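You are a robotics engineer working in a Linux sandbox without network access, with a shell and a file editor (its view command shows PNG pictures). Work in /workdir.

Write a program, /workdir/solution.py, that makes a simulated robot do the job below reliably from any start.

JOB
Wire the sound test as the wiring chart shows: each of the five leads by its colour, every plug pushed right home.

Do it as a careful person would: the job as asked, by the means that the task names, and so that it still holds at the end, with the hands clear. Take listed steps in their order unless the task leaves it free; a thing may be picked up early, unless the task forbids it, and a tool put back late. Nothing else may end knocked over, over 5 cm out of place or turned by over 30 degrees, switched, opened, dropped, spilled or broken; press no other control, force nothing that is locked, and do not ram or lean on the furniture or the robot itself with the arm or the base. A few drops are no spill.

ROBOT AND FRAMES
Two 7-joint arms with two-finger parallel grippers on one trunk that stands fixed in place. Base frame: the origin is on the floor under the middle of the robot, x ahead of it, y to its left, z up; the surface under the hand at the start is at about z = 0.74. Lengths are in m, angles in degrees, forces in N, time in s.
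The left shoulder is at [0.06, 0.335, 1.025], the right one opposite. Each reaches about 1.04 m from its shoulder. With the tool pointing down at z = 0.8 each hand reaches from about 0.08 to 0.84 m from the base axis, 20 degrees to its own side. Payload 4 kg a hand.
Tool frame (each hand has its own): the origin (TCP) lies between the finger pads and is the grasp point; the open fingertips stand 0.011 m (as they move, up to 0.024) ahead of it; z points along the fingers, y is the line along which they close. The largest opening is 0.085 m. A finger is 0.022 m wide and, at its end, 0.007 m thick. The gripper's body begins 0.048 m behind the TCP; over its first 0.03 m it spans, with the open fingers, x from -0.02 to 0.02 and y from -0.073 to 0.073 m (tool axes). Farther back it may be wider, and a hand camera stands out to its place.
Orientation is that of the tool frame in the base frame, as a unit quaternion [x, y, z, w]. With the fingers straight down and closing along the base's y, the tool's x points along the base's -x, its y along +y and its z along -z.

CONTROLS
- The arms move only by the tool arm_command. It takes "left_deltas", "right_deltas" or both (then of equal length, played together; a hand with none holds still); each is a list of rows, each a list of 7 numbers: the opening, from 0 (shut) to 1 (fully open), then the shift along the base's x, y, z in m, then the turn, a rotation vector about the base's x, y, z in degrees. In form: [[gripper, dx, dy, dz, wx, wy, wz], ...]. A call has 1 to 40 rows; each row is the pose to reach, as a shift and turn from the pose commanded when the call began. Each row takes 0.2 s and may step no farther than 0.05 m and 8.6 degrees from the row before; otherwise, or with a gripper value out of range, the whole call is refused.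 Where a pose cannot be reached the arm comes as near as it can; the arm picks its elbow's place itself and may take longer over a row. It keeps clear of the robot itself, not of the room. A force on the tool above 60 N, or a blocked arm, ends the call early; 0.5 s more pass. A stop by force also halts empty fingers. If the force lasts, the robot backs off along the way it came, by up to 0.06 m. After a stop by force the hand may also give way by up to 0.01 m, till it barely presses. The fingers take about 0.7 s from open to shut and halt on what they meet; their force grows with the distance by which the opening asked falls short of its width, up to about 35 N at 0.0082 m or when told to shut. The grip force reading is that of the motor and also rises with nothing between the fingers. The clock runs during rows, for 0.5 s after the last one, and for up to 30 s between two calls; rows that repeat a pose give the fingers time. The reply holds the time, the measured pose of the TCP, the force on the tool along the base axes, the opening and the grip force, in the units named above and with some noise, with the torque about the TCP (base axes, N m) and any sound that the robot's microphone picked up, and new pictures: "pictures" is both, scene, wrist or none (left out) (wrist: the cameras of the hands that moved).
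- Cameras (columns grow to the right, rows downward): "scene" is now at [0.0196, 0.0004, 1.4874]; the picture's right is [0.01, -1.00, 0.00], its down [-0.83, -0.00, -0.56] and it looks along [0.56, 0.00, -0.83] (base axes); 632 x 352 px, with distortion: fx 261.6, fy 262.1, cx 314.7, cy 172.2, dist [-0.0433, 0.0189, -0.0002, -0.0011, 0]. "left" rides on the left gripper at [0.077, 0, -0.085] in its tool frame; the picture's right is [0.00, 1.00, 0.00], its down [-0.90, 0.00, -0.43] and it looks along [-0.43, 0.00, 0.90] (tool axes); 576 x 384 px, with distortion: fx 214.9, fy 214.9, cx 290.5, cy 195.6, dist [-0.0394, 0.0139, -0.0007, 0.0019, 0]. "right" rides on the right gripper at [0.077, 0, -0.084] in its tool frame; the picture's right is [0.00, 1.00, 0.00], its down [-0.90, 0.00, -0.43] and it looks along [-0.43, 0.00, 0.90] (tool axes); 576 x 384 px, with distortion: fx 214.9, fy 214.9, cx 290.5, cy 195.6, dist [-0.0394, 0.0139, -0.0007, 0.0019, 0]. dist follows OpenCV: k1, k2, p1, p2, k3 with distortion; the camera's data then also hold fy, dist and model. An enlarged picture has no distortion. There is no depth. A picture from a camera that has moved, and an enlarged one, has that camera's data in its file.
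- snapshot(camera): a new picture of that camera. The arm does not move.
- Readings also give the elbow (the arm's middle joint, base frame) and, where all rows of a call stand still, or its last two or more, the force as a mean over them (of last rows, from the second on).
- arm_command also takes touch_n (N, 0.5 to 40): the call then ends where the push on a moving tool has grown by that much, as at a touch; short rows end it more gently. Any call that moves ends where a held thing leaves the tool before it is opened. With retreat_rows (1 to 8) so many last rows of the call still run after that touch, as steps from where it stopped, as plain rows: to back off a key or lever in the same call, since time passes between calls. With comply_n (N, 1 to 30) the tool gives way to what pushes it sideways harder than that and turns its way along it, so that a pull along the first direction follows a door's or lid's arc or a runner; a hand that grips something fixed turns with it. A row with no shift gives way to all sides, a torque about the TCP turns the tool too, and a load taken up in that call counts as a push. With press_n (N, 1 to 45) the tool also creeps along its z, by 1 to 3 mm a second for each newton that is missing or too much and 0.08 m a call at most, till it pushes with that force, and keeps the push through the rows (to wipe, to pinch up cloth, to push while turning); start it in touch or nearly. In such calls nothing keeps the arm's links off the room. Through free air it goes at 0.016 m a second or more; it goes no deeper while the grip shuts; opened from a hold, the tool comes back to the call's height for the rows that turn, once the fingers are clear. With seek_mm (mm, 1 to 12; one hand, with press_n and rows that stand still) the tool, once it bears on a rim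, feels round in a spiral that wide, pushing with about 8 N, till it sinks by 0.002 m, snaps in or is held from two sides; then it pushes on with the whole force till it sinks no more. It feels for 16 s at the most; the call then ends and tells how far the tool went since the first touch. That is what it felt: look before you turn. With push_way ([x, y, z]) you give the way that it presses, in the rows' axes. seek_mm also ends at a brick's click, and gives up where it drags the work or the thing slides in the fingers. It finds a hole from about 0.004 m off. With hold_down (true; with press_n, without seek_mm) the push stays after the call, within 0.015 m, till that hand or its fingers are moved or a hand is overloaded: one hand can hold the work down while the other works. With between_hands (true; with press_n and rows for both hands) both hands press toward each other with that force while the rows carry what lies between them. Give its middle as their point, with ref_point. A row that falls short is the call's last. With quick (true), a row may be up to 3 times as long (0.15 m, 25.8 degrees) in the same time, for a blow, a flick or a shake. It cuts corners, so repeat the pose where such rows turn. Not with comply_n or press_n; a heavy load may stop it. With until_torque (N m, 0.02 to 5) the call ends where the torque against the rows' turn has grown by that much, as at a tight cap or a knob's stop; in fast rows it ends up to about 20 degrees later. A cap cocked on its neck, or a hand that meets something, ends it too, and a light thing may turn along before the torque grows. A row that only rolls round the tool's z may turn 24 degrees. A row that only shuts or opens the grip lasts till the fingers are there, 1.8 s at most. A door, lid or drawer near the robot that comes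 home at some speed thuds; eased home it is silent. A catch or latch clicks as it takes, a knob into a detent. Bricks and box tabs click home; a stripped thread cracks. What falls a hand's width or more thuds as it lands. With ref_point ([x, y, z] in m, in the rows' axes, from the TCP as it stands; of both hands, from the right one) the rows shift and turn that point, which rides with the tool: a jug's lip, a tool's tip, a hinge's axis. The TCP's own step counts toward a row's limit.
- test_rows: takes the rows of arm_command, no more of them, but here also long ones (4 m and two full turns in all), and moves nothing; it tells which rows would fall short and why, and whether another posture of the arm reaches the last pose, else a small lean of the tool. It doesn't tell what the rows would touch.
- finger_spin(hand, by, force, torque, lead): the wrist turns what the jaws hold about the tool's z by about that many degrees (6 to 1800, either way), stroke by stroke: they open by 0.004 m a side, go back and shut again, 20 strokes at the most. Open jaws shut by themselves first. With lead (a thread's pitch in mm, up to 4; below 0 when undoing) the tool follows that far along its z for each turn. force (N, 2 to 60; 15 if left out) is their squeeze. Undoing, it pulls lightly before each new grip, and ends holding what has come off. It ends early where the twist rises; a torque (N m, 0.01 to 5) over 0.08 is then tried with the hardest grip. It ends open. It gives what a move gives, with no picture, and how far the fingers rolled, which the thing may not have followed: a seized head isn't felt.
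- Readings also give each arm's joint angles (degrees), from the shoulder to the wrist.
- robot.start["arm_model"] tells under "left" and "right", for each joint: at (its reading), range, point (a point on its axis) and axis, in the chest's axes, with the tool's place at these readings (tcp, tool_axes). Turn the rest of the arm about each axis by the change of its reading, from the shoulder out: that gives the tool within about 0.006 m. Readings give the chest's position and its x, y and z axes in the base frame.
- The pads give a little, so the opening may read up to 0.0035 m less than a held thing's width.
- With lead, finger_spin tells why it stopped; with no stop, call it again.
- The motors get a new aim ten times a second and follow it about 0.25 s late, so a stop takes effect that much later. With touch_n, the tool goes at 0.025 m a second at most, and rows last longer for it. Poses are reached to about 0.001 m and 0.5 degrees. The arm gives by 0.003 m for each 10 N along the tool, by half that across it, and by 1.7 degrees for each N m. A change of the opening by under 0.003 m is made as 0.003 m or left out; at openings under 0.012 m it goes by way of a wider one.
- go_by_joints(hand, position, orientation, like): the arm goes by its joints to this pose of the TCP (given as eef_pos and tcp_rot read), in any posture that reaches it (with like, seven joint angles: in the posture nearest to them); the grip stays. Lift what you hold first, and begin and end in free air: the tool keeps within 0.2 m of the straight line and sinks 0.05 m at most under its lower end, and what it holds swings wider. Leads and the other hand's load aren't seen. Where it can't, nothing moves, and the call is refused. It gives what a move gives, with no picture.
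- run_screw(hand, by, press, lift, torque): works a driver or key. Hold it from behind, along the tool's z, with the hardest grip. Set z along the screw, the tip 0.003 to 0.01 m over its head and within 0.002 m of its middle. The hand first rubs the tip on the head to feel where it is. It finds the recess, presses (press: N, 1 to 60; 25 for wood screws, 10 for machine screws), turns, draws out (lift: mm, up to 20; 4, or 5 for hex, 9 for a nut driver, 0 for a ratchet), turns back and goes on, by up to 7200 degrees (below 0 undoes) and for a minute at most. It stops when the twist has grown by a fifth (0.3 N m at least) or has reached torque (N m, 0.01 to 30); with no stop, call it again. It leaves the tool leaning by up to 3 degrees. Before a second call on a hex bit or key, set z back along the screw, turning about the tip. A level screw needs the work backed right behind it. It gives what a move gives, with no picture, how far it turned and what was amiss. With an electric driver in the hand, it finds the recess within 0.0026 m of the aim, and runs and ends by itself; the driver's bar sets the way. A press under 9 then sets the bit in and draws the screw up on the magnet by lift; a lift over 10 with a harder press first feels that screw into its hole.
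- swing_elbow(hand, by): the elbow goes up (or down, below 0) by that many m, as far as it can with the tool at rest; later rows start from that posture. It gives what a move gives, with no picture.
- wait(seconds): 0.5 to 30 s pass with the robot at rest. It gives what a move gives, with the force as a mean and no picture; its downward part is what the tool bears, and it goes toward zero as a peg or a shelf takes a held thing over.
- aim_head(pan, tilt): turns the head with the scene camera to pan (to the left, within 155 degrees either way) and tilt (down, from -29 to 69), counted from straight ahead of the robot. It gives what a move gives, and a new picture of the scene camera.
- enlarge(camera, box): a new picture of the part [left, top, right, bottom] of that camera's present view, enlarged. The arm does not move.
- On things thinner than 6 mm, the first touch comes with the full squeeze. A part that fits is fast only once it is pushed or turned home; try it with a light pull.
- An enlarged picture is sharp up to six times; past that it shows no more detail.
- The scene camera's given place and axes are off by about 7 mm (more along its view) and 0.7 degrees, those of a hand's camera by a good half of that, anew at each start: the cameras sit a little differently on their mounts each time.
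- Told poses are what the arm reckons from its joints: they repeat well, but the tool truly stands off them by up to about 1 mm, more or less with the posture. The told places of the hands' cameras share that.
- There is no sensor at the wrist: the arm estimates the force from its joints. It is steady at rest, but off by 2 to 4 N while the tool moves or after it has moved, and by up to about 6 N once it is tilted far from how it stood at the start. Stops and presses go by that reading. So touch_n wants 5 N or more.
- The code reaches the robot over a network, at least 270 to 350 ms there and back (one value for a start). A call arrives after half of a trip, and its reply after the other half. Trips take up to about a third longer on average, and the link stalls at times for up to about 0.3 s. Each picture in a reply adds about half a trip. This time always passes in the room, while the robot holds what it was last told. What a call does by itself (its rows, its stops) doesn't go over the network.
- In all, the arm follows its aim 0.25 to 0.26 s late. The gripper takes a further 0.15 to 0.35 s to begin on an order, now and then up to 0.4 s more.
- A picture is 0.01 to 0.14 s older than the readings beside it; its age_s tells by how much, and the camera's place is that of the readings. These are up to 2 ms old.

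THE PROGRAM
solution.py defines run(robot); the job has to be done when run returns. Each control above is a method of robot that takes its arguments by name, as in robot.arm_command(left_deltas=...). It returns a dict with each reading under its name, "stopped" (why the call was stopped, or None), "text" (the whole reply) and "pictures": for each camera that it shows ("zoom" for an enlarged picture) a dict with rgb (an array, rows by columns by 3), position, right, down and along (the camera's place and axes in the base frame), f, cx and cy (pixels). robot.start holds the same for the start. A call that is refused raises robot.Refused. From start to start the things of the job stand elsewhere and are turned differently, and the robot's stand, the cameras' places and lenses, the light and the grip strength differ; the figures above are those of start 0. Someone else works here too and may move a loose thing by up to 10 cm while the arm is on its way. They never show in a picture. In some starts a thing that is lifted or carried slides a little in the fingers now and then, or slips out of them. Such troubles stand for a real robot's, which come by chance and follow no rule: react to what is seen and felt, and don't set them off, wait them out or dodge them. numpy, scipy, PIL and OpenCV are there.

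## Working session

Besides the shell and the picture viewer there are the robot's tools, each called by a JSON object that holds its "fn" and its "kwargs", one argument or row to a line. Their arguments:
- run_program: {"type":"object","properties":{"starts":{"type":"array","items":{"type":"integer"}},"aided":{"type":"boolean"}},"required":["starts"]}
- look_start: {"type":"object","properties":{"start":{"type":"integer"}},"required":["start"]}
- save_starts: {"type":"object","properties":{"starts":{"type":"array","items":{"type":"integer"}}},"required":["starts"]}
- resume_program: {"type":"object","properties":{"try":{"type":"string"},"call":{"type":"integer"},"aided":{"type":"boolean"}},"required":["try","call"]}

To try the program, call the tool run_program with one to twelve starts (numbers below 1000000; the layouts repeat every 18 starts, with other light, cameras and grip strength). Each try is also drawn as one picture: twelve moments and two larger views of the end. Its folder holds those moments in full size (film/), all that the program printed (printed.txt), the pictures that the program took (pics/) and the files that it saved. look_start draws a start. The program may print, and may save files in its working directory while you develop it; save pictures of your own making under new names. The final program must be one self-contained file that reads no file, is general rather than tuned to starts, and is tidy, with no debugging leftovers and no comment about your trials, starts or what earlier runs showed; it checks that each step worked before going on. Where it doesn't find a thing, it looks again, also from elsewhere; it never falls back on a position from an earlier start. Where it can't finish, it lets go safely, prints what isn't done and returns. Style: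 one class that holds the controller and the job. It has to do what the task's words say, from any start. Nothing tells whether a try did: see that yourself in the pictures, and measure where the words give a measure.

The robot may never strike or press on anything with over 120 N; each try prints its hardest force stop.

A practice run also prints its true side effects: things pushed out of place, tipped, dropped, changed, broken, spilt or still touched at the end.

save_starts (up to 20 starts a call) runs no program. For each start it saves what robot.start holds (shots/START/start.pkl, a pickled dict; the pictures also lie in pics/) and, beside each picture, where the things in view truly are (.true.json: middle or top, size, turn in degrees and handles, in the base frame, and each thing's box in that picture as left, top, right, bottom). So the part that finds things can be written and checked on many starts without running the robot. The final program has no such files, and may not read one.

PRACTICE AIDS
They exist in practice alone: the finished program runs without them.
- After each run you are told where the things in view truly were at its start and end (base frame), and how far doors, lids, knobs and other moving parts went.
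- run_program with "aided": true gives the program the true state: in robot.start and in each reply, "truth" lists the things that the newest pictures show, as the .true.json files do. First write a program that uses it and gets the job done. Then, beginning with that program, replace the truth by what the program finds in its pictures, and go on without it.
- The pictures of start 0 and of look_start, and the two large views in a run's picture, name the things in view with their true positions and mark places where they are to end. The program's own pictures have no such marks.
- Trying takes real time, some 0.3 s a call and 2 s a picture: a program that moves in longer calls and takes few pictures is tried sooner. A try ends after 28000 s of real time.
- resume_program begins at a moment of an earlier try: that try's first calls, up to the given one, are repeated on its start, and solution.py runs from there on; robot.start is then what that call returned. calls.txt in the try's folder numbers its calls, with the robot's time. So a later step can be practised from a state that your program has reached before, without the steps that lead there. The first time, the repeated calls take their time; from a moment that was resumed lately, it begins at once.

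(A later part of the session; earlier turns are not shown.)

```bash
cd /workdir && cat src/b_job.py
```

```text
class SoundTest:
    """Controls the robot and does the job."""

    def __init__(self, robot):
        self.robot = robot
        self.reading = dict(robot.start)
        self.grip = {hand: 1.0 for hand in HANDS}
        self.plain = {camera: make_view(picture) for camera, picture in robot.start["pictures"].items()}
        self.tool_at_plain = {hand: self.pose(hand) for hand in HANDS}
        self.mount = {camera: np.zeros(6) for camera in self.plain}
        self.trim = {camera: np.zeros(6) for camera in self.plain}
        self.sockets = {}
        self.row = self.chart = self.cords = None
        self.pushed_home, self.wired, self.firm = set(), set(), set()
        self.moves, self.failures = [0] * len(SOCKET_ROW), [0] * len(SOCKET_ROW)

    # ------------------------------------------------------------ moving

    def pose(self, hand):
        return (np.array(self.reading[hand + "_eef_pos"], float),
                Rotation.from_quat(self.reading[hand + "_tcp_rot"]).as_matrix())

    def rows(self, hand, poses, step):
        """Rows that lead from where the hand is through the poses, and rest on the last."""
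        start, start_axes = at, axes = self.pose(hand)
        rows = []
        for goal, goal_axes in poses:
            swing = Rotation.from_matrix(goal_axes @ axes.T).as_rotvec(degrees=True)
            count = int(max(np.linalg.norm(goal - at) / step, np.linalg.norm(swing) / 7.5)) + 1
            for share in np.arange(1, count + 1) / count:
                turned = Rotation.from_rotvec(swing * share, degrees=True) * Rotation.from_matrix(axes @ start_axes.T)
                rows.append([self.grip[hand], *(at + (goal - at) * share - start), *turned.as_rotvec(degrees=True)])
            at, axes = goal, goal_axes
        return np.array(rows + rows[-1:] * 2)

    def command(self, rows, **options):
        self.reading = self.robot.arm_command(**{hand + "_deltas": np.asarray(rows[hand], float).tolist() for hand in rows},
                                              **options)
        return self.reading

    def move(self, hand, *poses, step=0.045, **options):
        """Lead one hand through the poses; tells whether it got to the last one."""
        for pose in poses[:-1]:
            if len(self.rows(hand, poses, step)) <= 40:
                break
            if not self.move(hand, pose, step=step):
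                return False
            poses = poses[1:]
        rows = self.rows(hand, poses, step)
        while len(rows) > 40:
            if self.command({hand: rows[:36]})["stopped"]:
                return False
            rows = self.rows(hand, poses, step)
        stopped = self.command({hand: rows}, **options)["stopped"]
        return not stopped and np.linalg.norm(self.pose(hand)[0] - poses[-1][0]) < 0.005

    def set_gap(self, hand, gap):
        self.grip[hand] = gap / FULL_OPENING
        return self.command({hand: [[self.grip[hand], 0, 0, 0, 0, 0, 0]]})[hand + "_finger_gap"]

    def park(self, hand, shift=(0, 0, 0)):
        """Take the hand up and aside, from where its camera overlooks the leads."""
        at, axes = self.pose(hand)
        if self.row is None:
            goal = np.array([0.36, 0.40 * SIDE[hand], 1.0]), tool_axes(0, 0)
        else:
            goal = (np.array([self.row[0] - 0.15, 0.55 * self.row[1] + 0.33 * SIDE[hand], 1.0]) + shift,
                    turn("x", -33 * SIDE[hand]) @ tool_axes(0, 0))
        if np.linalg.norm(at - goal[0]) > 0.015:
            self.grip[hand] = 1.0 if at[2] > BENCH + 0.08 else self.grip[hand]
            rise = [(np.array([at[0] - 0.01, at[1], TRAVEL_HEIGHT]), axes)] if at[2] < TRAVEL_HEIGHT - 0.01 else []
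            self.move(hand, *rise, goal)

    # ------------------------------------------------------------ looking

    def look(self, camera, points):
        """An enlarged view of the points."""
        plain = self.plain[camera]
        if camera in HANDS:
            (then, axes_then), (now, axes_now) = self.tool_at_plain[camera], self.pose(camera)
            change = axes_now @ axes_then.T
            plain = SimpleNamespace(**{**vars(plain), "origin": now + change @ (plain.origin - then),
                                       "axes": plain.axes @ change.T})
        uv = project(remounted(plain, self.mount[camera]), np.reshape(points, (-1, 3)))
        size = np.array(plain.rgb.shape[1::-1])
        half = np.maximum(np.ptp(uv, axis=0) / 2 + 2, size / 12)
        middle = np.clip((uv.min(0) + uv.max(0)) / 2, 0, size)
        box = np.clip([middle - half, middle + half], 0, size).round().astype(int).ravel().tolist()
        return remounted(make_view(self.robot.enlarge(camera=camera, box=box)["pictures"]["zoom"]), self.mount[camera])

    def on_bench(self, out, left, height=0.0):
        """The points that lie out from the panel, left of its middle and over the bench."""
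        x, y, yaw = self.row
        return grid(np.array([x, y, BENCH + height]), -heading(yaw), heading(yaw + 90), out, left)

    def find_instruments(self):
        for pan, tilt in ((0, 50), (0, 42), (12, 48), (-12, 48), (0, 58)):
            self.reading = self.robot.aim_head(pan=pan, tilt=tilt)
            self.plain["scene"] = make_view(self.reading["pictures"]["scene"])
            self.row = find_socket_row(self.plain["scene"])
            if self.row is None:
                continue
            self.chart = read_chart(self.look("scene", [self.on_bench([-0.15, -0.3], [-0.3, 0.3], height)
                                                         for height in (0.08, 0.32)]))
            if self.chart is not None:
                return
        raise RuntimeError("the sockets or the wiring chart were not found")

    def calibrate(self, hand):
        """Look at the sockets from several sides, to learn their places and how this hand's camera sits."""
        views = []
        for shift in (0.0, 0.04):
            for yaw, pitch, distance, height, left in LOOKS_AT_SOCKETS:
                yaw = self.row[2] + yaw * SIDE[hand]
                aim = self.on_bench([0], [(left + shift) * SIDE[hand]], height)[0, 0]
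                self.move(hand, (aim - distance * heading(yaw), tool_axes(yaw, pitch)), pictures="wrist")
                views.append(make_view(self.reading["pictures"][hand]))
            fit = fit_mount(views, self.row)
            if fit is not None and fit[3] < 0.0005 and (fit[2] >= 2).sum() >= 5:
                self.mount[hand], self.sockets[hand] = fit[:2]
                return
        raise RuntimeError(f"the {hand} hand's camera could not make out the sockets")

    def calibrate_head(self):
        sockets = (self.sockets["left"] + self.sockets["right"]) / 2
        yaw = yaw_of(SOCKET_ROW @ (sockets - sockets.mean(0))) - 90
        row = (*(sockets - row_points(0, 0, yaw)).mean(0)[:2], yaw)
        self.mount["scene"][:3] = self.plain["scene"].axes @ np.array([row[0] - self.row[0], row[1] - self.row[1], 0])
        self.row = row
        first = self.mount["scene"]
        fit = fit_mount([self.look("scene", self.on_bench([-0.04, 0.04], [-0.32, 0.3], SOCKET_HEIGHT))], row, True)
        if fit is not None:
            self.mount["scene"] = first + fit[0]

    def overlook(self, shift, far, right):
        """Views of the bench from the head and from both hands."""
        for hand in HANDS:
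            self.park(hand, shift)
        area = self.on_bench(np.linspace(-0.01, far, 4), np.linspace(right, 0.33, 4))
        ground = self.on_bench(np.arange(0.04, 0.26, 0.01), np.arange(-0.35, 0.28, 0.01))
        views = {camera: add_colour_maps(self.look(camera, area), ground) for camera in ("scene", *HANDS)}
        if not self.pushed_home:
            bench = self.on_bench(np.arange(0.04, 0.28, 0.001), np.arange(-0.38, 0.3, 0.001), CORD_RADIUS)
            self.trim.update({hand: align(views[hand], views["scene"], bench) for hand in HANDS})
        return [remounted(view, self.trim[camera]) for camera, view in views.items()]

    def prepare(self):
        for hand in HANDS:
            self.park(hand)
        self.find_instruments()
        for hand in HANDS:
            self.calibrate(hand)
            self.park(hand)
        self.calibrate_head()

    def in_panel(self, points):
        """Points as (out from the panel, to the left of its middle)."""
        return ((points - [*self.row[:2], 0]) @ turn("z", self.row[2]))[..., :2] * [-1, 1]

    def home(self, hand, socket):
        """Where the middle of a plug is when it is right home in the socket."""
        return self.sockets[hand][socket] - HALF_LENGTH * heading(self.row[2])

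    def survey(self):
        """Look over the bench, if need be again and wider: check the seated plugs, and give the loose ones."""
        for shift, far, right in OVERLOOKS:
            views = self.overlook(shift, far, right)
            self.wired = {socket for socket in self.pushed_home if self.shows_seated(views, socket)}
            area = self.on_bench(np.arange(0.008, far, 0.001), np.arange(right, 0.32, 0.001))
            cloud, colours = carve(views, (area[::2, ::2] + height * UP for height in np.arange(0.002, 0.058, 0.002)))
            plugs = [plug for k, colour in enumerate(COLOURS)
                     for plug in self.loose_plugs(views, area, colour, cloud[colours == k])]
            if len(plugs) + len(self.wired) == len(SOCKET_ROW):
                break
        self.map_obstacles(cloud, colours, plugs)
        return plugs

    def shows_seated(self, views, socket):
        body = self.on_bench(np.arange(0.008, 0.025, 0.004), SOCKET_ROW[socket] + np.array([-0.003, 0.003]), SOCKET_HEIGHT)
        return filled(views, body)[COLOURS.index(self.chart[socket])].mean() > 0.4

    def find_plugs(self, views, area, colour, lead, sockets):
        """Up to one plug of this colour for each of the sockets; lead is the points that its lead fills."""
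        out, left = np.moveaxis(self.in_panel(area), -1, 0)
        at_other_sockets = (out < 0.053) & (np.abs(left[..., None] - SOCKET_ROW[sockets]) > 0.012).all(-1)
        found = []
        for height in HALF_WIDTH + np.arange(0, 0.043, 0.007):
            if sum(likeness > 0.75 for likeness, _, _ in found) < len(sockets):
                points = area + height * UP
                image = filled(views, points)[COLOURS.index(colour)] * ~(at_other_sockets & (height > 0.02))
                found = best_plugs(found + search_plugs(image, points, len(sockets)), len(sockets))
        plugs, doubtful = [], []
        for likeness, middle, yaw in found:
            tail = trace_cord(lead, middle - 0.02 * heading(yaw), -heading(yaw))
            plug = SimpleNamespace(middle=middle, ahead=heading(yaw), tail=tail, level=True, likeness=likeness)
            (plugs if likeness > 0.7 or len(tail) > 10 else doubtful).append(plug)
        if len(plugs) < len(sockets):
            known = [plug.middle for plug in plugs] + [self.home("left", k) for k in self.wired if self.chart[k] == colour]
            lump = find_lump(lead[np.all([np.linalg.norm(lead - at, axis=1) > 0.022 for at in known + [UP]], 0)])
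            tail = trace_cord(lead, lump[0] - 0.02 * lump[1], -lump[1]) if lump else []
            if len(tail) > 10:
                plugs.append(SimpleNamespace(middle=lump[0], ahead=lump[1], tail=tail, level=False, likeness=0))
        doubtful = [plug for plug in doubtful if all(np.linalg.norm(plug.middle - p.middle) > 0.025 for p in plugs)]
        return (plugs + doubtful)[:len(sockets)]

    def loose_plugs(self, views, area, colour, lead):
        """The plugs of one lead that are not seated, each with its socket and the lanes that seating it will cover."""
        pair = [k for k, wanted in enumerate(self.chart) if wanted == colour]
        sockets = [k for k in pair if k not in self.wired]
        plugs = sorted(self.find_plugs(views, area, colour, lead, sockets), key=lambda plug: -plug.middle[1])
        if len(plugs) == 1:
            sockets.sort(key=lambda k: abs(self.home("left", k)[1] - plugs[0].middle[1]))
        for socket, plug in zip(sockets, plugs):
            plug.colour, plug.lead, plug.socket, plug.yaw = colour, lead, socket, yaw_of(plug.ahead)
            plug.hand = "left" if plug.middle[1] + self.home("left", socket)[1] > 0 else "right"
            plug.places = self.in_panel(plug.middle + np.outer([0.02, 0, -0.02], plug.ahead))
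            plug.moves, plug.failures = self.moves[socket], self.failures[socket]
            plug.bend = self.in_panel(plug.middle - 0.2 * heading(plug.yaw))
            if len(sockets) == 2:
                plug.lanes = [(np.array([HALF_LENGTH, SOCKET_ROW[socket]]), plug.bend)]
            else:
                plug.lanes = [(np.array([HALF_LENGTH, SOCKET_ROW[k]]), np.array([0.2, SOCKET_ROW[pair].mean()])) for k in pair]
        return plugs

    def map_obstacles(self, cloud, colours, plugs):
        """Pick out the cords, and give each plug the cords and solid things round it and a grasp between them."""
        black = colours == COLOURS.index("black")
        cord = self.in_panel(cloud)[:, 0] > np.where(black, 0.05, 0.035)
        for plug in plugs:
            along, across, up = ((cloud - plug.middle) @ turn("z", plug.yaw)).T
            own = (colours == COLOURS.index(plug.colour)) & (np.abs(across) < 0.013) & (up < 0.02)
            shadow = black & (np.abs(across) < 0.02) & (up < 0.007)
            cord &= ~((own | shadow) & (along > -0.026) & (along < 0.025))
        cord[cord] = in_long_pieces(cloud[cord])
        self.cords = self.in_panel(cloud[cord & (cloud[:, 2] > BENCH + 0.005)])
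        fixed = [self.on_bench([0], np.arange(-0.29, 0.28, 0.002), height)[0] for height in (0.013, 0.04, PANEL_HEIGHT)]
        fixed += [plug_edges(self.chart[k], self.home("left", k), self.row[2]) for k in self.wired]
        for plug in plugs:
            tail = (black | (colours == COLOURS.index(plug.colour))) & (cKDTree(plug.tail).query(cloud)[0] < 0.009)
            plug.cords = cloud[cord & ~tail]
            plug.solids = np.vstack(fixed + [plug_edges(p.colour, p.middle, p.yaw) for p in plugs if p is not plug])
            plug.grasp = plan_grasp(plug)

    # ------------------------------------------------------------ handling plugs

    def holds_plug(self, hand):
        return self.grip[hand] == 0 and abs(self.reading[hand + "_finger_gap"] - 2 * HALF_WIDTH) < 0.0025

    def withdraw(self, hand):
        """Open a little and rise along the fingers, clear of the cords."""
        self.set_gap(hand, max(0.022, self.reading[hand + "_finger_gap"]))
        at, axes = self.pose(hand)
        self.move(hand, (at - axes[:, 2] * max(0.04, BENCH + 0.095 - at[2]), axes), step=0.02)

    def inspect(self, plug):
        """Look at a plug closely, if need be from two sides, and correct its place; tells whether it is still there."""
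        hand, yaw, frame = plug.hand, plug.grasp.yaw, turn("z", plug.yaw)
        axes = tool_axes(yaw, GRASP_PITCH)
        hover = tcp_over(plug.middle, yaw, plug.middle[2] - HALF_WIDTH - BENCH) - 0.078 * axes[:, 2]
        around = grid(plug.middle, frame[:, 0], frame[:, 1], np.linspace(-0.045, 0.035, 9), np.linspace(-0.04, 0.04, 9))
        aside = hover + turn("z", yaw) @ [0.005, 0.04 * SIDE[hand], 0.02]
        self.grip[hand] = GRASP_GAP / FULL_OPENING
        views = []
        for poses in ([(hover + 0.04 * UP, axes), (hover, axes)], [(aside, axes)]):
            if not self.move(hand, *poses):
                return False
            views.append(add_colour_maps(self.look(hand, around), around))
            middle, fitted, match = fit_plug(views, plug.colour, plug.middle, frame, (0.003, 0.003, 0.001, 3, 3, 6))
            moved = np.linalg.norm(middle - plug.middle)
            if match > 0.75 and moved < 0.006:
                break
        if match < (0.4 if moved < 0.009 else 0.7):
            return False
        plug.middle, plug.yaw, plug.ahead = middle, yaw_of(fitted[:, 0]), fitted[:, 0]
        plug.grasp = plan_grasp(plug)
        return True

    def close_on(self, plug):
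        """Bring the fingers down round a plug and shut them; tells whether they got there."""
        hand, grasp = plug.hand, plug.grasp
        axes, left = tool_axes(grasp.yaw, GRASP_PITCH), heading(grasp.yaw + 90)
        tips, top = grasp.tips, grasp.place[2] + HALF_WIDTH + 0.001 - BENCH

        def over(offset, height):
            return tcp_over(grasp.place, grasp.yaw, tips) + offset * left - axes[:, 2] * (height - tips), axes

        if grasp.entry is None:
            self.grip[hand] = grasp.gap / FULL_OPENING
            self.move(hand, over(grasp.offset, top + 0.06), over(grasp.offset, top + 0.035), step=0.02)
        else:
            self.set_gap(hand, 0)
            self.move(hand, over(grasp.entry, max(0.07, top + 0.02)), step=0.02)
            if not self.move(hand, over(grasp.entry, top), over(grasp.offset, top), step=0.005, touch_n=10):
                self.move(hand, over(grasp.offset, top + 0.005), step=0.005, touch_n=10)
            self.set_gap(hand, grasp.gap)
        if not self.move(hand, over(grasp.offset, tips), step=0.005, touch_n=8):
            if self.pose(hand)[0][2] > over(grasp.offset, top - 0.005)[0][2]:
                return False
            self.move(hand, (self.pose(hand)[0] + 0.001 * UP, axes))
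        if abs(grasp.offset) > 0.001:
            self.move(hand, (self.pose(hand)[0] - 0.8 * grasp.offset * left, axes))
        self.set_gap(hand, 0)
        return True

    def draw_out(self, plug):
        """Draw a hemmed-in plug, held by any part, over the bench into the open."""
        way = plug.grasp.tow
        if way is None:
            ways = [0.04 * heading(yaw) for yaw in range(-180, 180, 15)]
            out, left = self.in_panel(plug.middle + np.array(ways)).T
            inside = (out > 0.045) & (out < 0.24) & (left > -0.38) & (left < 0.29)
            way = way_out(plug, list(itertools.compress(ways, inside)) or ways)
        at, axes = self.pose(plug.hand)
        self.move(plug.hand, (at + 0.002 * UP, axes), (at + 0.002 * UP + way, axes), step=0.005, touch_n=7)

    def take_up(self, plug):
        """Note how the grasped plug sits in the tool's axes, and free it from what stands over it."""
        at, axes = self.pose(plug.hand)
        hold = SimpleNamespace(hand=plug.hand, colour=plug.colour, middle=(plug.middle - at) @ axes * [1, 0, 1],
                               ahead=unit(plug.ahead @ axes * [1, 0, 1]), pitch=GRASP_PITCH)
        if is_pinned(plug):
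            self.move(plug.hand, (at - 0.025 * heading(plug.grasp.yaw), axes), step=0.008)
        return hold

    def carry(self, hold, middle):
        """Carry the plug over the cords and down to middle, pointing at the panel; tells whether it got there."""
        for _ in range(2):
            at, axes = self.pose(hold.hand)
            lifted = at + UP * (CARRY_HEIGHT - (at + axes @ hold.middle)[2]), axes
            over = holding_pose(hold, np.array([*middle[:2], CARRY_HEIGHT]), self.row[2])
            if self.holds_plug(hold.hand) and self.move(hold.hand, lifted, over, holding_pose(hold, middle, self.row[2]),
                                                        step=0.018):
                return self.holds_plug(hold.hand)
        return False

    def lay_down(self, hold, spot):
        """Lower the held plug to the bench at spot; tells whether nothing was in its way."""
        middle = self.on_bench([spot[0]], [spot[1]], HALF_WIDTH)[0, 0]
        if not self.carry(hold, middle + 0.02 * UP):
            return False
        at, axes = holding_pose(hold, middle, self.row[2])
        self.move(hold.hand, (at, axes), step=0.004, touch_n=6)
        return self.pose(hold.hand)[0][2] < at[2] + 0.008

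    def check_hold(self, hold):
        """Look how the plug sits between the fingers and correct hold; tells whether it is fit to be pushed."""
        at, axes = self.pose(hold.hand)
        middle, ahead, left = at + axes @ hold.middle, axes @ hold.ahead, axes[:, 1]
        view = self.look(hold.hand, grid(middle, ahead, left, [-0.045, 0.06], [-0.02, 0.02]))
        add_colour_maps(view, grid(middle, ahead, left, np.linspace(-0.04, -0.025, 4), np.linspace(-0.025, 0.025, 11)))
        middle, frame, match = fit_held_plug(view, hold.colour, middle, np.c_[ahead, left, np.cross(ahead, left)])
        if match < 0.55:
            return False
        hold.middle, hold.ahead = (middle - at) @ axes, unit(frame[:, 0] @ axes * [1, 0, 1])
        pitch = np.degrees(np.arctan2(hold.ahead[2], -hold.ahead[0]))
        if abs(pitch - hold.pitch) > 5:
            hold.pitch = pitch
        return (hold.middle[2] < FINGERTIP + 0.004 and -0.016 < hold.middle[0] < 0.003
                and HOLDING_PITCH[0] - 7 < hold.pitch < HOLDING_PITCH[1] + 5)

    def press(self, hand, force, rock=0.0, **options):
        """Press toward the panel, rocking the tool's pitch on the way; tells whether the plug was heard to snap in."""
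        rows = [[0, 0, 0, 0, *(share * rock * heading(self.row[2] - 90))] for share in (0.25, 0.5, 0.75, 1, 1, 1)]
        return "snap" in self.command({hand: rows}, press_n=force, push_way=heading(self.row[2]).tolist(), **options)["text"]

    def seat(self, hold, socket):
        """Push the held plug home; tells whether it is fast there. If not, it is left in front of the socket."""
        hand, yaw, inward = hold.hand, self.row[2], heading(self.row[2])
        home = self.home(hand, socket)
        before = home - (PIN[hold.colour] + 0.016) * inward
        if not self.carry(hold, before):
            return False
        for force in (22, 27):
            if not self.check_hold(hold):
                return False
            self.move(hand, holding_pose(hold, before + 0.014 * inward, yaw), step=0.005)
            if not self.holds_plug(hand):
                return False
            snapped = self.press(hand, force, seek_mm=4)
            short = (holding_pose(hold, home, yaw)[0] - self.pose(hand)[0]) @ inward
            if not snapped and short < 0.01:
                mouth = home + (HALF_LENGTH + 0.004) * inward - self.pose(hand)[0]
                snapped = any(self.press(hand, force - 3, rock, ref_point=mouth.tolist()) for rock in ROCKS)
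                self.press(hand, 2)
            if snapped:
                return True
            at, axes = self.pose(hand)
            self.move(hand, (at - inward * max(0.008, PIN[hold.colour] + 0.008 - short), axes),
                      holding_pose(hold, before, yaw), step=0.005)
            if not self.holds_plug(hand):
                return False
        return False

    def firm_up(self, hand, socket):
        """Take a seated plug again and push it, since a tug at its cord may have eased it; tells whether it is home."""
        yaw = self.row[2]
        axes = tool_axes(yaw, GRASP_PITCH)
        at = tcp_over(self.home(hand, socket) - 0.006 * heading(yaw), yaw, SOCKET_HEIGHT - HALF_WIDTH)
        self.grip[hand] = GRASP_GAP / FULL_OPENING
        self.move(hand, (at - 0.07 * axes[:, 2], axes), (at - 0.03 * axes[:, 2], axes), step=0.03)
        self.move(hand, (at, axes), step=0.005, touch_n=8)
        went = np.inf
        if self.pose(hand)[0][2] < at[2] + 0.004:
            self.set_gap(hand, 0)
        if self.holds_plug(hand):
            start = self.pose(hand)[0]
            self.press(hand, 19, NOSE_UP / 2, ref_point=(self.home(hand, socket) + HALF_LENGTH * heading(yaw) - start).tolist())
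            went = (self.pose(hand)[0] - start) @ heading(yaw)
            self.press(hand, 2)
        self.withdraw(hand)
        return went < 0.004

    # ------------------------------------------------------------ the job

    def handle(self, plug, spot, plugs):
        """Take a plug and seat it, or lay it aside at spot; tells whether that worked."""
        if plug.grasp.tow is None and not self.inspect(plug) or not self.close_on(plug):
            return False
        if not plug.grasp.seats:
            self.draw_out(plug)
            return False
        if not self.holds_plug(plug.hand):
            return False
        hold = self.take_up(plug)
        if spot is not None:
            self.moves[plug.socket] += 1
            if self.lay_down(hold, spot):
                return True
        if self.seat(hold, plug.socket):
            self.pushed_home.add(plug.socket)
            return True
        lane = np.array([0.08, SOCKET_ROW[plug.socket]])
        spots = free_spots(plug, plugs, self.cords) + [(plug.places[1], 0.0)]
        self.lay_down(hold, max(spots, key=lambda free: free[1] - 0.15 * np.linalg.norm(free[0] - lane))[0])
        return False

    def wire_next(self, plugs):
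        plug, spot = choose_step(plugs, self.cords)
        worked = self.handle(plug, spot, plugs)
        self.failures[plug.socket] = 0 if worked else plug.failures + 1
        self.withdraw(plug.hand)
        self.firm = set()

    def firm_up_all(self, sockets):
        for hand in HANDS:
            for socket in sockets:
                if (self.home("left", socket)[1] > 0) == (hand == "left"):
                    if self.firm_up(hand, socket):
                        self.firm.add(socket)
                    else:
                        self.failures[socket] += 1
            self.park(hand)

    def wire(self):
        self.prepare()
        for _ in range(45):
            plugs = self.survey()
            unsure = [socket for socket in sorted(self.wired - self.firm) if self.failures[socket] < 3]
            if plugs:
                self.wire_next(plugs)
            elif len(self.wired) < len(SOCKET_ROW):
                raise RuntimeError("no loose plug is to be seen")
            elif unsure:
                self.firm_up_all(unsure)
            elif self.firm == self.wired:
                return
            else:
                raise RuntimeError("a seated plug could not be pushed once more")
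        raise RuntimeError("too many attempts failed")

    def let_go(self):
        """Lay down whatever is held, and take the hands clear."""
        for hand in HANDS:
            at, axes = self.pose(hand)
            if self.holds_plug(hand):
                back = at - 0.03 * heading(self.row[2])
                self.move(hand, (back, axes), (np.array([*back[:2], BENCH + FINGERTIP]), axes), step=0.005, touch_n=6)
                self.withdraw(hand)
            self.park(hand)

    def run(self):
        try:
            self.wire()
        except (RuntimeError, self.robot.Refused) as trouble:
            self.let_go()
            empty = [socket + 1 for socket in range(len(SOCKET_ROW)) if socket not in self.wired]
            unsure = [socket + 1 for socket in sorted(self.wired - self.firm)]
            print(f"Not finished: {trouble}. Sockets from the left that are empty: {empty}; "
                  f"wired, but not checked by a last push: {unsure}")


def run(robot):
    SoundTest(robot).run()
```

```bash
cd /workdir && sed -n 236,440p src/a_head.py
```

```text
    return long[pieces[cells] - 1]


def trace_cord(points, start, direction):
    """Follow a cord through its points from start on, across short gaps; gives places along it, TRACE_STEP apart."""
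    places = [start]
    while len(places) * TRACE_STEP < 0.16:
        distances = np.linalg.norm(points - places[-1], axis=1)
        in_line = (points - places[-1]) @ direction / (distances + 1e-9)
        for steps in range(2, 13):
            ahead = (np.abs(distances - steps * TRACE_STEP) < 0.003) & (in_line > 0.65)
            if ahead.sum() > 3:
                break
        else:
            break
        way = unit(np.average(points[ahead], 0, np.exp(in_line[ahead] * 4)) - places[-1])
        places += [places[-1] + way * TRACE_STEP * k for k in range(1, steps + 1)]
        direction = unit(direction + 1.5 * way)
    return np.array(places)


def lies_under(plug, other):
    """Whether the other plug's cord crosses over this one's, so near to both that lifting this one would hoist it."""
    mine, theirs = plug.tail[:int(0.13 / TRACE_STEP)], other.tail
    apart = np.linalg.norm(mine[:, None, :2] - theirs[:, :2], axis=2).min(1)
    if plug.colour == other.colour or apart.min() > 0.004:
        return False
    first = np.argmax(apart <= 0.004)
    crossing = mine[first + apart[first:first + 5].argmin(), :2]
    weights = [(p.lead[np.linalg.norm(p.lead[:, :2] - crossing, axis=1) < 0.004, 2] - BENCH).sum() for p in (plug, other)]
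    return weights[1] > weights[0]


# ---------------------------------------------------------------- sockets and chart

def row_points(x, y, yaw):
    return np.array([x, y, BENCH + SOCKET_HEIGHT]) + np.outer(SOCKET_ROW, heading(yaw + 90))


def find_socket_row(view):
    """Search for the ten dark discs; gives (x, y, yaw) of their row, or None."""
    step = 0.002
    xs, ys = np.arange(0.38, 0.9, step), np.arange(-0.64, 0.64, step)
    points = grid(UP * (BENCH + SOCKET_HEIGHT), heading(0), heading(90), xs, ys)
    green = cv2.GaussianBlur(np.log(view.rgb[..., 1].astype(np.float32) + 8), (0, 0), 0.6)
    inner = np.mean([sample(view, green, points + [0, 0.005 * np.cos(a), 0.005 * np.sin(a)], 9.0)
                     for a in np.arange(6) * np.pi / 3], 0)
    outer = np.min([sample(view, green, points + [0, 0.015 * np.cos(a), -0.017 * np.sin(a)])
                    for a in np.arange(5) * np.pi / 4], 0)
    contrast = np.clip(outer - inner, -0.2, 0.5)
    best, row = 0.27, None
    for yaw in np.arange(-25, 25.1, 0.5):
        shifts = np.outer(SOCKET_ROW, heading(yaw + 90)) / step
        score = np.mean([cv2.warpAffine(contrast, np.float32([[1, 0, -dy], [0, 1, -dx]]), contrast.shape[::-1],
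                                        borderValue=-0.2) for dx, dy, _ in shifts], 0)
        i, j = np.unravel_index(score.argmax(), score.shape)
        if score[i, j] > best:
            best, row = score[i, j], (xs[i], ys[j], yaw)
    return row


def find_disc(view, guess, left, search):
    """The middle of the socket disc near guess, as a point in the upright plane through guess, or None."""
    if not in_picture(view, grid(guess, left, UP, [-0.012, 0.012], [-0.012, 0.012])).all():
        return None
    step = 0.0004
    half, reach = int((search + 0.015) / step), int(0.0125 / step)
    steps = np.arange(-half, half + 1) * step
    patch = sample(view, view.rgb[..., 1], grid(guess, UP, left, steps, steps))
    radius = np.hypot(*np.mgrid[-reach:reach + 1, -reach:reach + 1]) * step
    match = cv2.matchTemplate(np.log(patch + 8), np.float32(radius > SOCKET_RADIUS), cv2.TM_CCOEFF_NORMED,
                              mask=np.float32((radius > 0.004) & (radius < 0.0125)))
    _, likeness, _, corner = cv2.minMaxLoc(np.nan_to_num(match, posinf=0, neginf=0))
    middle = np.array(corner, float) + reach
    angles = np.arange(60) * np.pi / 30
    spokes = np.c_[np.cos(angles), np.sin(angles)]
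    radii = np.arange(SOCKET_RADIUS - 0.0028, SOCKET_RADIUS + 0.0029, 0.0001) / step
    design = np.c_[np.ones(60), spokes]
    for _ in range(2):
        at = middle + spokes[:, None] * radii[:, None]
        slope = gaussian_filter1d(map_coordinates(patch, [at[..., 1], at[..., 0]], order=1, mode="nearest"),
                                  4, axis=1, order=1, mode="nearest")
        peak = np.clip(slope - 0.5 * slope.max(1, keepdims=True), 0, None) ** 2
        edge = (peak * radii).sum(1) / (peak.sum(1) + 1e-9)
        weight = np.ones(60)
        for _ in range(8):
            circle = np.linalg.lstsq(design * weight[:, None], edge * weight, rcond=None)[0]
            miss = (edge - design @ circle) * step
            weight = 1 / (1 + (miss / 0.0003) ** 2)
        middle += circle[1:]
    if likeness < 0.75 or (np.abs(miss) < 0.0005).mean() < 0.7:
        return None
    return guess + (middle - half) @ np.array([left, UP]) * step


def fit_mount(views, row, row_known=False):
    """Fit how a camera sits on its mount, and the sockets' places, to the discs in its views.

    Gives the mount, the sockets, how often each was seen and the mean miss (m); or None.
    """
    mount, sockets, left = np.zeros(6), row_points(*row), heading(row[2] + 90)
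    origins, axes = np.array([v.origin for v in views]), np.array([v.axes for v in views])
    unknowns = np.zeros(40)
    row_spread = np.array([0.0003, 0.0003, 0.0003, 0.05] if row_known else [0.03, 0.03, 0.0008, 3.0])
    spread = np.r_[[0.006] * 3, [0.009] * 3, row_spread, [0.0002 if row_known else 0.001] * 30]

    def places(values):
        shifted = row_points(row[0] + values[6], row[1] + values[7], row[2] + values[9])
        return shifted + UP * values[8] + values[10:].reshape(10, 3)

    for search in (0.02, 0.008, 0.003):
        seen = []
        for k, view in enumerate(remounted(v, mount) for v in views):
            for i, socket in enumerate(sockets):
                if row_known or np.linalg.norm(socket - view.origin) < 0.34:
                    disc = find_disc(view, socket, left, search)
                    if disc is not None:
                        seen.append((k, i, view.axes @ unit(disc - view.origin)))
        if len(seen) < 6:
            return None
        ks, which, rays = (np.array(column) for column in zip(*seen))

        def misses(values):
            q = np.einsum("nij,nj->ni", axes[ks], places(values)[which] - origins[ks]) - values[:3]
            return np.cross(Rotation.from_rotvec(values[3:6]).apply(q), rays)

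        def costs(scaled):
            miss = misses(scaled * spread) / 0.0003
            return np.r_[(miss / (1 + (miss ** 2).sum(1, keepdims=True)) ** 0.25).ravel(), scaled]

        unknowns = least_squares(costs, unknowns / spread).x * spread
        mount, sockets = unknowns[:6], places(unknowns)
    return mount, sockets, np.bincount(which, minlength=10), np.linalg.norm(misses(unknowns), axis=1).mean()


def read_chart(view):
    """The colours of the chart's ten dots from left to right, or None."""
    logs = np.log(cv2.GaussianBlur(view.rgb.astype(np.float32), (0, 0), 0.8) + 6)
    paper = logs.reshape(-1, 3)[logs.min(2).ravel() >= np.percentile(logs.min(2), 85)]
    logs -= np.median(paper, 0)
    scale = view.focal[0] / 1000
    ink = cv2.morphologyEx(logs.min(2), cv2.MORPH_BLACKHAT, np.ones((int(25 * scale) | 1,) * 2, np.uint8))
    disc = cv2.getStructuringElement(cv2.MORPH_ELLIPSE, (int(9 * scale) | 1,) * 2)
    _, _, stats, middles = cv2.connectedComponentsWithStats(cv2.morphologyEx(np.uint8(ink > 0.4), cv2.MORPH_OPEN, disc))
    dots = middles[1:][stats[1:, 2:4].max(1) < 26 * scale]
    dots = dots[np.argsort(dots[:, 0])]
    for first, last in itertools.combinations(range(len(dots)), 2):
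        span = dots[last] - dots[first]
        between = dots[first:last + 1]
        line = between[np.abs((between - dots[first]) @ unit(np.array([-span[1], span[0]]))) < 4 * scale]
        if len(line) != 10 or np.diff(line[:, 0]).max() > 3 * np.diff(line[:, 0]).min():
            continue
        chart = []
        for u, v in line.round().astype(int):
            red, green, blue = logs[v - 1:v + 2, u - 1:u + 2].mean((0, 1))
            chroma = np.array([red - green, blue - green])
            if np.linalg.norm(chroma) < 0.3:
                chart.append("black")
            else:
                chart.append(max(CHROMA, key=lambda colour: unit(np.array(CHROMA[colour])) @ chroma))
        if all(chart.count(colour) == 2 for colour in COLOURS):
            return chart
    return None


# ---------------------------------------------------------------- plugs

def search_plugs(image, points, count):
    """Search one colour's image of a level grid of points for plugs; gives up to count of (likeness, middle, yaw)."""
    to_index = np.linalg.pinv(np.array([points[1, 0] - points[0, 0], points[0, 1] - points[0, 0]]))
    marks = []
    for along, across, weight in PLUG_PATTERN:
        marks += [(x, y, weight / (len(along) * len(across))) for x in along for y in across]
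    marks = np.array(marks)
    yaws = np.arange(-180, 180, 4)
    offsets = np.array([np.c_[marks[:, :2], np.zeros(len(marks))] @ turn("z", yaw).T @ to_index for yaw in yaws])
    thick = cv2.blur(image, (9, 9))
    found = []
    for _ in range(count + 4):
        cell = peak = np.unravel_index(thick.argmax(), thick.shape)
        if thick[peak] < 0.45:
            break
        for shifts in (np.mgrid[-16:17:2, -16:17:2], np.mgrid[-2:3, -2:3]):
            cells = np.clip(cell + shifts.reshape(2, -1).T, 0, np.array(image.shape) - 1)
            at = cells[:, None, None] + offsets
            likeness = map_coordinates(image, [at[..., 0], at[..., 1]], order=1) @ marks[:, 2]
            best, yaw = np.unravel_index(likeness.argmax(), likeness.shape)
            cell = cells[best]
        found.append((float(likeness.max()), points[tuple(cell)], float(yaws[yaw])))
        local = (points - found[-1][1]) @ turn("z", yaws[yaw])
        thick[(np.abs(local[..., 0] + 0.003) < 0.024) & (np.abs(local[..., 1]) < 0.009)] = 0
        thick[np.linalg.norm(points - points[peak], axis=2) < 0.005] = 0
    return best_plugs(found, count)


def best_plugs(found, count):
    """The likeliest count of the plugs found, without those that are part of a likelier one."""
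    kept = []
    for plug in sorted(found, key=lambda p: -p[0]):
        apart = [(plug[1] - middle) @ turn("z", yaw) for _, middle, yaw in kept]
        if plug[0] > 0.5 and not any(abs(x + 0.008) < 0.03 and abs(y) < 0.01 for x, y, _ in apart):
            kept.append(plug)
    return kept[:count]
```

```bash
cd /workdir && cat src/y_dev.py src/z_dev.py build.sh; ls runs | tail -30; python3 sumlog.py runs/019_start38 | cut -c1-220 | head -90
```

```text
_choose, _fit, _held, _way = choose_step, fit_plug, fit_held_plug, way_out
def gtext(g): return ' '.join(f'{k}={v if v is None or k in ("seats", "yaw") else round(float(v) * 1000, 1)}' if k != 'yaw' else f'yaw={v:.0f}' for k, v in vars(g).items() if k not in ('place', 'tow', 'merit')) + ('' if g.tow is None else f' TOW {np.round(g.tow * 1000)}')
def choose_step(plugs, cords):
    p, spot = _choose(plugs, cords)
    log('  loose:', *[f"{q.colour}{q.socket}({q.places[1,0]*1000:.0f},{q.places[1,1]*1000:.0f},{q.yaw:.0f} {q.likeness:.2f}{'' if q.grasp.entry is None else ' COVERED'}{'' if q.grasp.seats else ' HEMMED'})" for q in plugs])
    if len(plugs) + len(JOB.wired) != 10: log('MISSING', 10 - len(plugs) - len(JOB.wired))
    log('STEP', JOB.k, p.colour, p.socket, 'stage at' if spot is not None else 'seat', spot)
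    return p, spot
def way_out(plug, ways):
    w = _way(plug, ways); log('DRAW', np.round(w * 1000), 'gap', JOB.reading[plug.hand + '_finger_gap']); return w
def fit_held_plug(*a):
    JOB.inhold = True; r = _held(*a); JOB.inhold = False; JOB.match = round(r[2], 2); return r
def fit_plug(views, colour, middle, axes, spread, *a, **k):
    r = _fit(views, colour, middle, axes, spread, *a, **k)
    if JOB.inhold: return r
    JOB.nf += 1; dump(f'fit{JOB.k}_{JOB.nf}', ([bare(v) for v in views], colour, middle, axes, spread, r, JOB.robot.truth))
    log('FIT', colour, 'mid', r[0], 'moved', np.round((r[0] - middle) @ axes * 1000, 1), 'rot', np.round(Rotation.from_matrix(axes.T @ r[1]).as_rotvec(degrees=True), 1), 'match', round(r[2], 2), JOB.true(colour, r[0]))
    return r
class Dev(SoundTest):
    k = nf = 0; inhold = False
    def true(s, colour, near):
        T = [t for t in (s.robot.truth or []) if t['name'] == colour + ' plug']
        if not T: return ''
        t = min(T, key=lambda t: np.linalg.norm(t['centre'] - near)); y = t['yaw'] + 90
        return f"true-est {np.round((t['centre'] - heading(y) * (PIN[colour] - .01) / 2 - near) * 1000, 1)} yaw {y} tilt {t.get('tilt')}"
    def overlook(s, *a):
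        v = super().overlook(*a); s.k += 1; s.nf = 0
        dump(f'survey{s.k}', (s.row, s.mount, s.sockets, [bare(x) for x in v], set(s.pushed_home), s.chart))
        return v
    def survey(s, *a):
        r = super().survey(*a)
        if s.pushed_home != s.wired: log('WIRED CHANGED', s.pushed_home, s.wired)
        return r
    def close_on(s, plug):
        ok = super().close_on(plug)
        log('PICK', plug.hand, 'ok' if ok and (s.holds_plug(plug.hand) or not plug.grasp.seats) else 'FAILED', f'shift={(plug.grasp.place - plug.middle) @ heading(plug.yaw) * 1000:.0f}', gtext(plug.grasp), 'PINNED' if is_pinned(plug) else ''); return ok
    def look(s, *a):
        s.lastview = super().look(*a); return s.lastview
    def check_hold(s, hold):
        at, axes = s.pose(hold.hand); was = SimpleNamespace(**vars(hold))
        ok = super().check_hold(hold); s.nf += 1
        log('HOLD', ok, 'match', s.match, 'slid', np.round(axes @ (hold.middle - was.middle) * 1000, 1), 'tilt %.1f' % np.degrees(np.arcsin((axes @ hold.ahead)[2])), np.round(hold.middle * 1000, 1), s.true(hold.colour, at + axes @ hold.middle))
        dump(f'hold{s.k}_{s.nf}', (bare(s.lastview), was, at, axes, s.robot.truth, at)); return ok
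    def press(s, hand, force, rock=0.0, **o):
        p = s.pose(hand)[0]; r = super().press(hand, force, rock, **o)
        T = [t for t in (s.robot.truth or []) if 'plug' in t['name']]
        log('PRESS', force, rock, 'seek' if 'seek_mm' in o else 'plain', r, 'went', np.round((s.pose(hand)[0] - p) * 1000, 1)); return r
    def seat(s, hold, socket):
        r = super().seat(hold, socket); log('SEAT', hold.colour, socket, r, 'off', np.round((s.pose(hold.hand)[0] - holding_pose(hold, s.home(hold.hand, socket), s.row[2])[0]) * 1000, 1)); return r
    def firm_up(s, hand, socket):
        log('FIRMING', socket); r = super().firm_up(hand, socket); log('FIRM', socket, r); return r
def go(job):
    global JOB
    JOB = job; t0 = time.time()
    try: JOB.run()
    except Exception: log(traceback.format_exc()); print(traceback.format_exc()[-300:])
    print('wired', len(JOB.wired), 'rounds', JOB.k, 'real', round(time.time() - t0))
def run(robot): go(Dev(Proxy(robot)))


# ================= DEV =================
import pickle, time, traceback
LOG = open('log.txt', 'w')
np.set_printoptions(precision=4, suppress=True, linewidth=200)
def log(*a): print(*a, file=LOG, flush=True)
def dump(name, obj): pickle.dump(obj, open(name + '.pkl', 'wb'))
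def bare(v): return SimpleNamespace(**{k: x for k, x in vars(v).items() if k not in ('maps', 'light')})
class Proxy:
    def __init__(s, r): s.r = r; s.start = r.start; s.Refused = r.Refused; s.n = 0; s.truth = None
    def __getattr__(s, name):
        def call(**kw):
            rep = getattr(s.r, name)(**kw); s.n += 1
            s.truth = rep.get('truth', s.truth)
            opt = {k: (len(v) if k.endswith('deltas') else v) for k, v in kw.items()}
            hs = [h for h in HANDS if h + '_deltas' in kw]
            extra = [l[:160] for l in rep['text'].split('\n') if not l.startswith(('left', 'right', 'chest', 'head', 't:'))] if name != 'enlarge' else ''
            log(f'    #{s.n} {name} {opt} t={rep.get("t")}', *[f"p{rep[h+'_eef_pos']} F{rep[h+'_force']} gap {rep[h+'_finger_gap']}" for h in hs], extra or '')
            return rep
        return call
#!/bin/bash
cd /workdir
if [ "$1" = final ]; then cat src/a_head.py src/b_job.py > solution.py; else cat src/a_head.py src/b_job.py src/z_dev.py "$@" > solution.py; fi
python3 -m py_compile solution.py && wc -l solution.py
012_start1
013_start1
014_start23
014_start24
014_start25
014_start26
014_start27
014_start28
014_start29
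014_start30
014_start31
014_start32
014_start33
014_start34
015_start28
016_start28
017_start26
018_start29
019_start28
019_start30
019_start31
019_start34
019_start36
019_start37
019_start38
019_start39
019_start40
019_start41
019_start42
019_start53
== runs/019_start38
1:green9 ok | 2:red3 ok | 3:yellow8 ok | 4:green7 ok | 5:blue6 stage[0.065-0.065] NOSEAT
6:blue6 stage[0.065-0.065] | 7:blue5 ok | 8:yellow4
9:yellow4
10:yellow4
11:red0 stage[0.0650.165] | 12:black2 ok | 13:black1 ok | 14:red0 ok | 15:blue6 ok | 16:yellow4
17:yellow4
18:yellow4
19:yellow4
20:yellow4
21:yellow4 PICK FAILED shift=-108 yaw=32 seats=False tips=1.5 spare=44.0 room=7.5 TOW 
22:yellow4
23:yellow4
24:yellow4
25:yellow4
26:yellow4
27:yellow4
28:yellow4
29:yellow4
30:yellow4
31:yellow4
32:yellow4
33:yellow4 PICK FAILED shift=-108 yaw=33 seats=False tips=1.5 spare=44.0 room=7.3 TOW 
34:yellow4
35:yellow4
36:yellow4
37:yellow4
38:yellow4
39:yellow4
40:yellow4
41:yellow4
42:yellow4
43:yellow4
44:yellow4
45:yellow4 PICK FAILED shift=-108 yaw=32 seats=False tips=1.5 spare=44.0 room=7.4 TOW
```

```bash
cd /workdir && grep -n "STEP 8\|STEP 9\|STEP 5\|STEP 6\|STEP 21\|STEP 22" runs/019_start38/log.txt; awk '/STEP 8 /,/STEP 9 /' runs/019_start38/log.txt | cut -c1-420; awk '/STEP 5 /,/STEP 6 /' runs/019_start38/log.txt | cut -c1-420;  awk '/STEP 21 /,/STEP 22 /' runs/019_start38/log.txt | cut -c1-420
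```

```text
110:STEP 5 blue 6 stage at [ 0.065 -0.065]
132:STEP 6 blue 6 stage at [ 0.065 -0.065]
171:STEP 8 yellow 4 seat None
180:STEP 9 yellow 4 seat None
348:STEP 21 yellow 4 seat None
359:STEP 22 yellow 4 seat None
STEP 8 yellow 4 seat None
    #126 arm_command {'left_deltas': 13} t=248.5 p[0.4787, 0.0037, 0.8923] F[0.0, -0.4, 0.5] gap 0.0264 
    #127 arm_command {'left_deltas': 1} t=249.5 p[0.4787, 0.004, 0.892] F[0.1, -0.2, 0.5] gap 0.0264 
    #128 arm_command {'left_deltas': 4} t=251.2 p[0.473, 0.0085, 0.9309] F[0.7, -1.2, 0.3] gap 0.0264 
    #129 arm_command {'left_deltas': 11} t=254.2 p[0.4222, 0.3725, 0.9999] F[2.4, -0.8, 0.7] gap 0.0852 
    #130 enlarge {'camera': 'scene', 'box': [169, 183, 434, 268]} t=None 
    #131 enlarge {'camera': 'left', 'box': [130, 48, 448, 252]} t=None 
    #132 enlarge {'camera': 'right', 'box': [112, 47, 449, 257]} t=None 
  loose: red0(94,148,-12 0.89) black1(97,261,4 0.91) black2(96,206,0 0.91) yellow4(73,-112,-20 0.82) blue6(63,-66,4 0.86)
STEP 9 yellow 4 seat None
STEP 5 blue 6 stage at [ 0.065 -0.065]
    #81 arm_command {'left_deltas': 11} t=166.9 p[0.4946, 0.0557, 0.8425] F[0.6, -0.4, 0.9] gap 0.0255 
    #82 enlarge {'camera': 'left', 'box': [239, 134, 345, 217]} t=None 
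FIT blue mid [0.5112 0.0563 0.7481] moved [-0.9  0.1  1.6] rot [ 0.3  2.6 -2.2] match 0.97 true-est [ 0.8  0.6 -1.1] yaw 2.0 tilt 90
    #83 arm_command {'left_deltas': 5} t=169.2 p[0.4976, 0.0557, 0.815] F[-1.0, 0.1, 1.9] gap 0.0255 
    #84 arm_command {'left_deltas': 12, 'touch_n': 8} t=172.3 p[0.5061, 0.0561, 0.7674] F[-0.4, -0.7, 2.1] gap 0.0255 
    #85 arm_command {'left_deltas': 1} t=173.7 p[0.5063, 0.0561, 0.7677] F[0.8, -0.6, 2.4] gap 0.0135 
PICK left ok shift=-2 yaw=2 seats=True offset=0.0 gap=26.0 entry=None tips=1.7 spare=25.6 room=67.7 
    #86 arm_command {'left_deltas': 12} t=175.9 p[0.5033, 0.0353, 0.8277] F[0.1, 1.4, 0.1] gap 0.0135 
    #87 arm_command {'left_deltas': 8} t=177.1 p[0.5035, 0.0356, 0.8276] F[0.2, 1.4, 0.2] gap 0.0135 
    #88 arm_command {'left_deltas': 9} t=178.2 p[0.5046, 0.0346, 0.8273] F[-1.2, 1.4, 0.5] gap 0.0135 
    #89 arm_command {'left_deltas': 9} t=179.5 p[0.5057, 0.0347, 0.8276] F[-0.2, 1.2, -0.5] gap 0.0135 
SEAT blue 6 False off [-45.7  61.9  27.4]
    #90 arm_command {'left_deltas': 8} t=180.7 p[0.5044, 0.0344, 0.8277] F[-0.2, 1.7, 0.7] gap 0.0135 
    #91 arm_command {'left_deltas': 8} t=181.9 p[0.5045, 0.0343, 0.828] F[-0.4, 1.3, 0.8] gap 0.0135 
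    #92 arm_command {'left_deltas': 1} t=183.3 p[0.5045, 0.0346, 0.8287] F[-0.3, 1.0, 0.7] gap 0.0225 
    #93 arm_command {'left_deltas': 4} t=184.9 p[0.4969, 0.0348, 0.8671] F[0.6, 0.0, -0.6] gap 0.0225 
    #94 arm_command {'left_deltas': 12} t=188.1 p[0.4219, 0.3722, 1.0004] F[2.4, -1.3, 1.1] gap 0.0852 
    #95 enlarge {'camera': 'scene', 'box': [169, 183, 434, 268]} t=None 
    #96 enlarge {'camera': 'left', 'box': [129, 49, 447, 252]} t=None 
    #97 enlarge {'camera': 'right', 'box': [112, 46, 449, 257]} t=None 
  loose: red0(93,148,-12 0.90) black1(97,261,4 0.90) black2(96,206,0 0.91) yellow4(73,-112,-20 0.83) blue5(67,30,4 0.82) blue6(53,-54,-4 0.88)
STEP 6 blue 6 stage at [ 0.065 -0.065]
STEP 21 yellow 4 seat None
    #255 arm_command {'left_deltas': 27} t=473.9 p[0.383, 0.0392, 0.8657] F[1.0, -0.5, 0.8] gap 0.0207 
    #256 arm_command {'left_deltas': 27, 'touch_n': 8} t=474.9 p[0.3841, 0.0381, 0.8653] F[0.2, -0.4, 1.4] gap 0.0207 
PICK left FAILED shift=-108 yaw=32 seats=False offset=-0.4 gap=20.9 entry=None tips=1.5 spare=44.0 room=7.5 TOW [-42. -26.   0.] 
    #257 arm_command {'left_deltas': 1} t=475.9 p[0.3843, 0.0383, 0.8655] F[0.8, -0.6, 1.1] gap 0.0207 
    #258 arm_command {'left_deltas': 4} t=477.4 p[0.3779, 0.0405, 0.905] F[0.6, 0.8, 1.0] gap 0.0207 
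    #259 arm_command {'left_deltas': 10} t=480.3 p[0.4217, 0.3721, 1.0001] F[1.9, -2.4, 2.4] gap 0.0849 
    #260 enlarge {'camera': 'scene', 'box': [169, 183, 434, 268]} t=None 
    #261 enlarge {'camera': 'left', 'box': [129, 49, 447, 252]} t=None 
    #262 enlarge {'camera': 'right', 'box': [114, 46, 452, 256]} t=None 
  loose: yellow4(73,-113,-20 0.78 COVERED)
STEP 22 yellow 4 seat None
```

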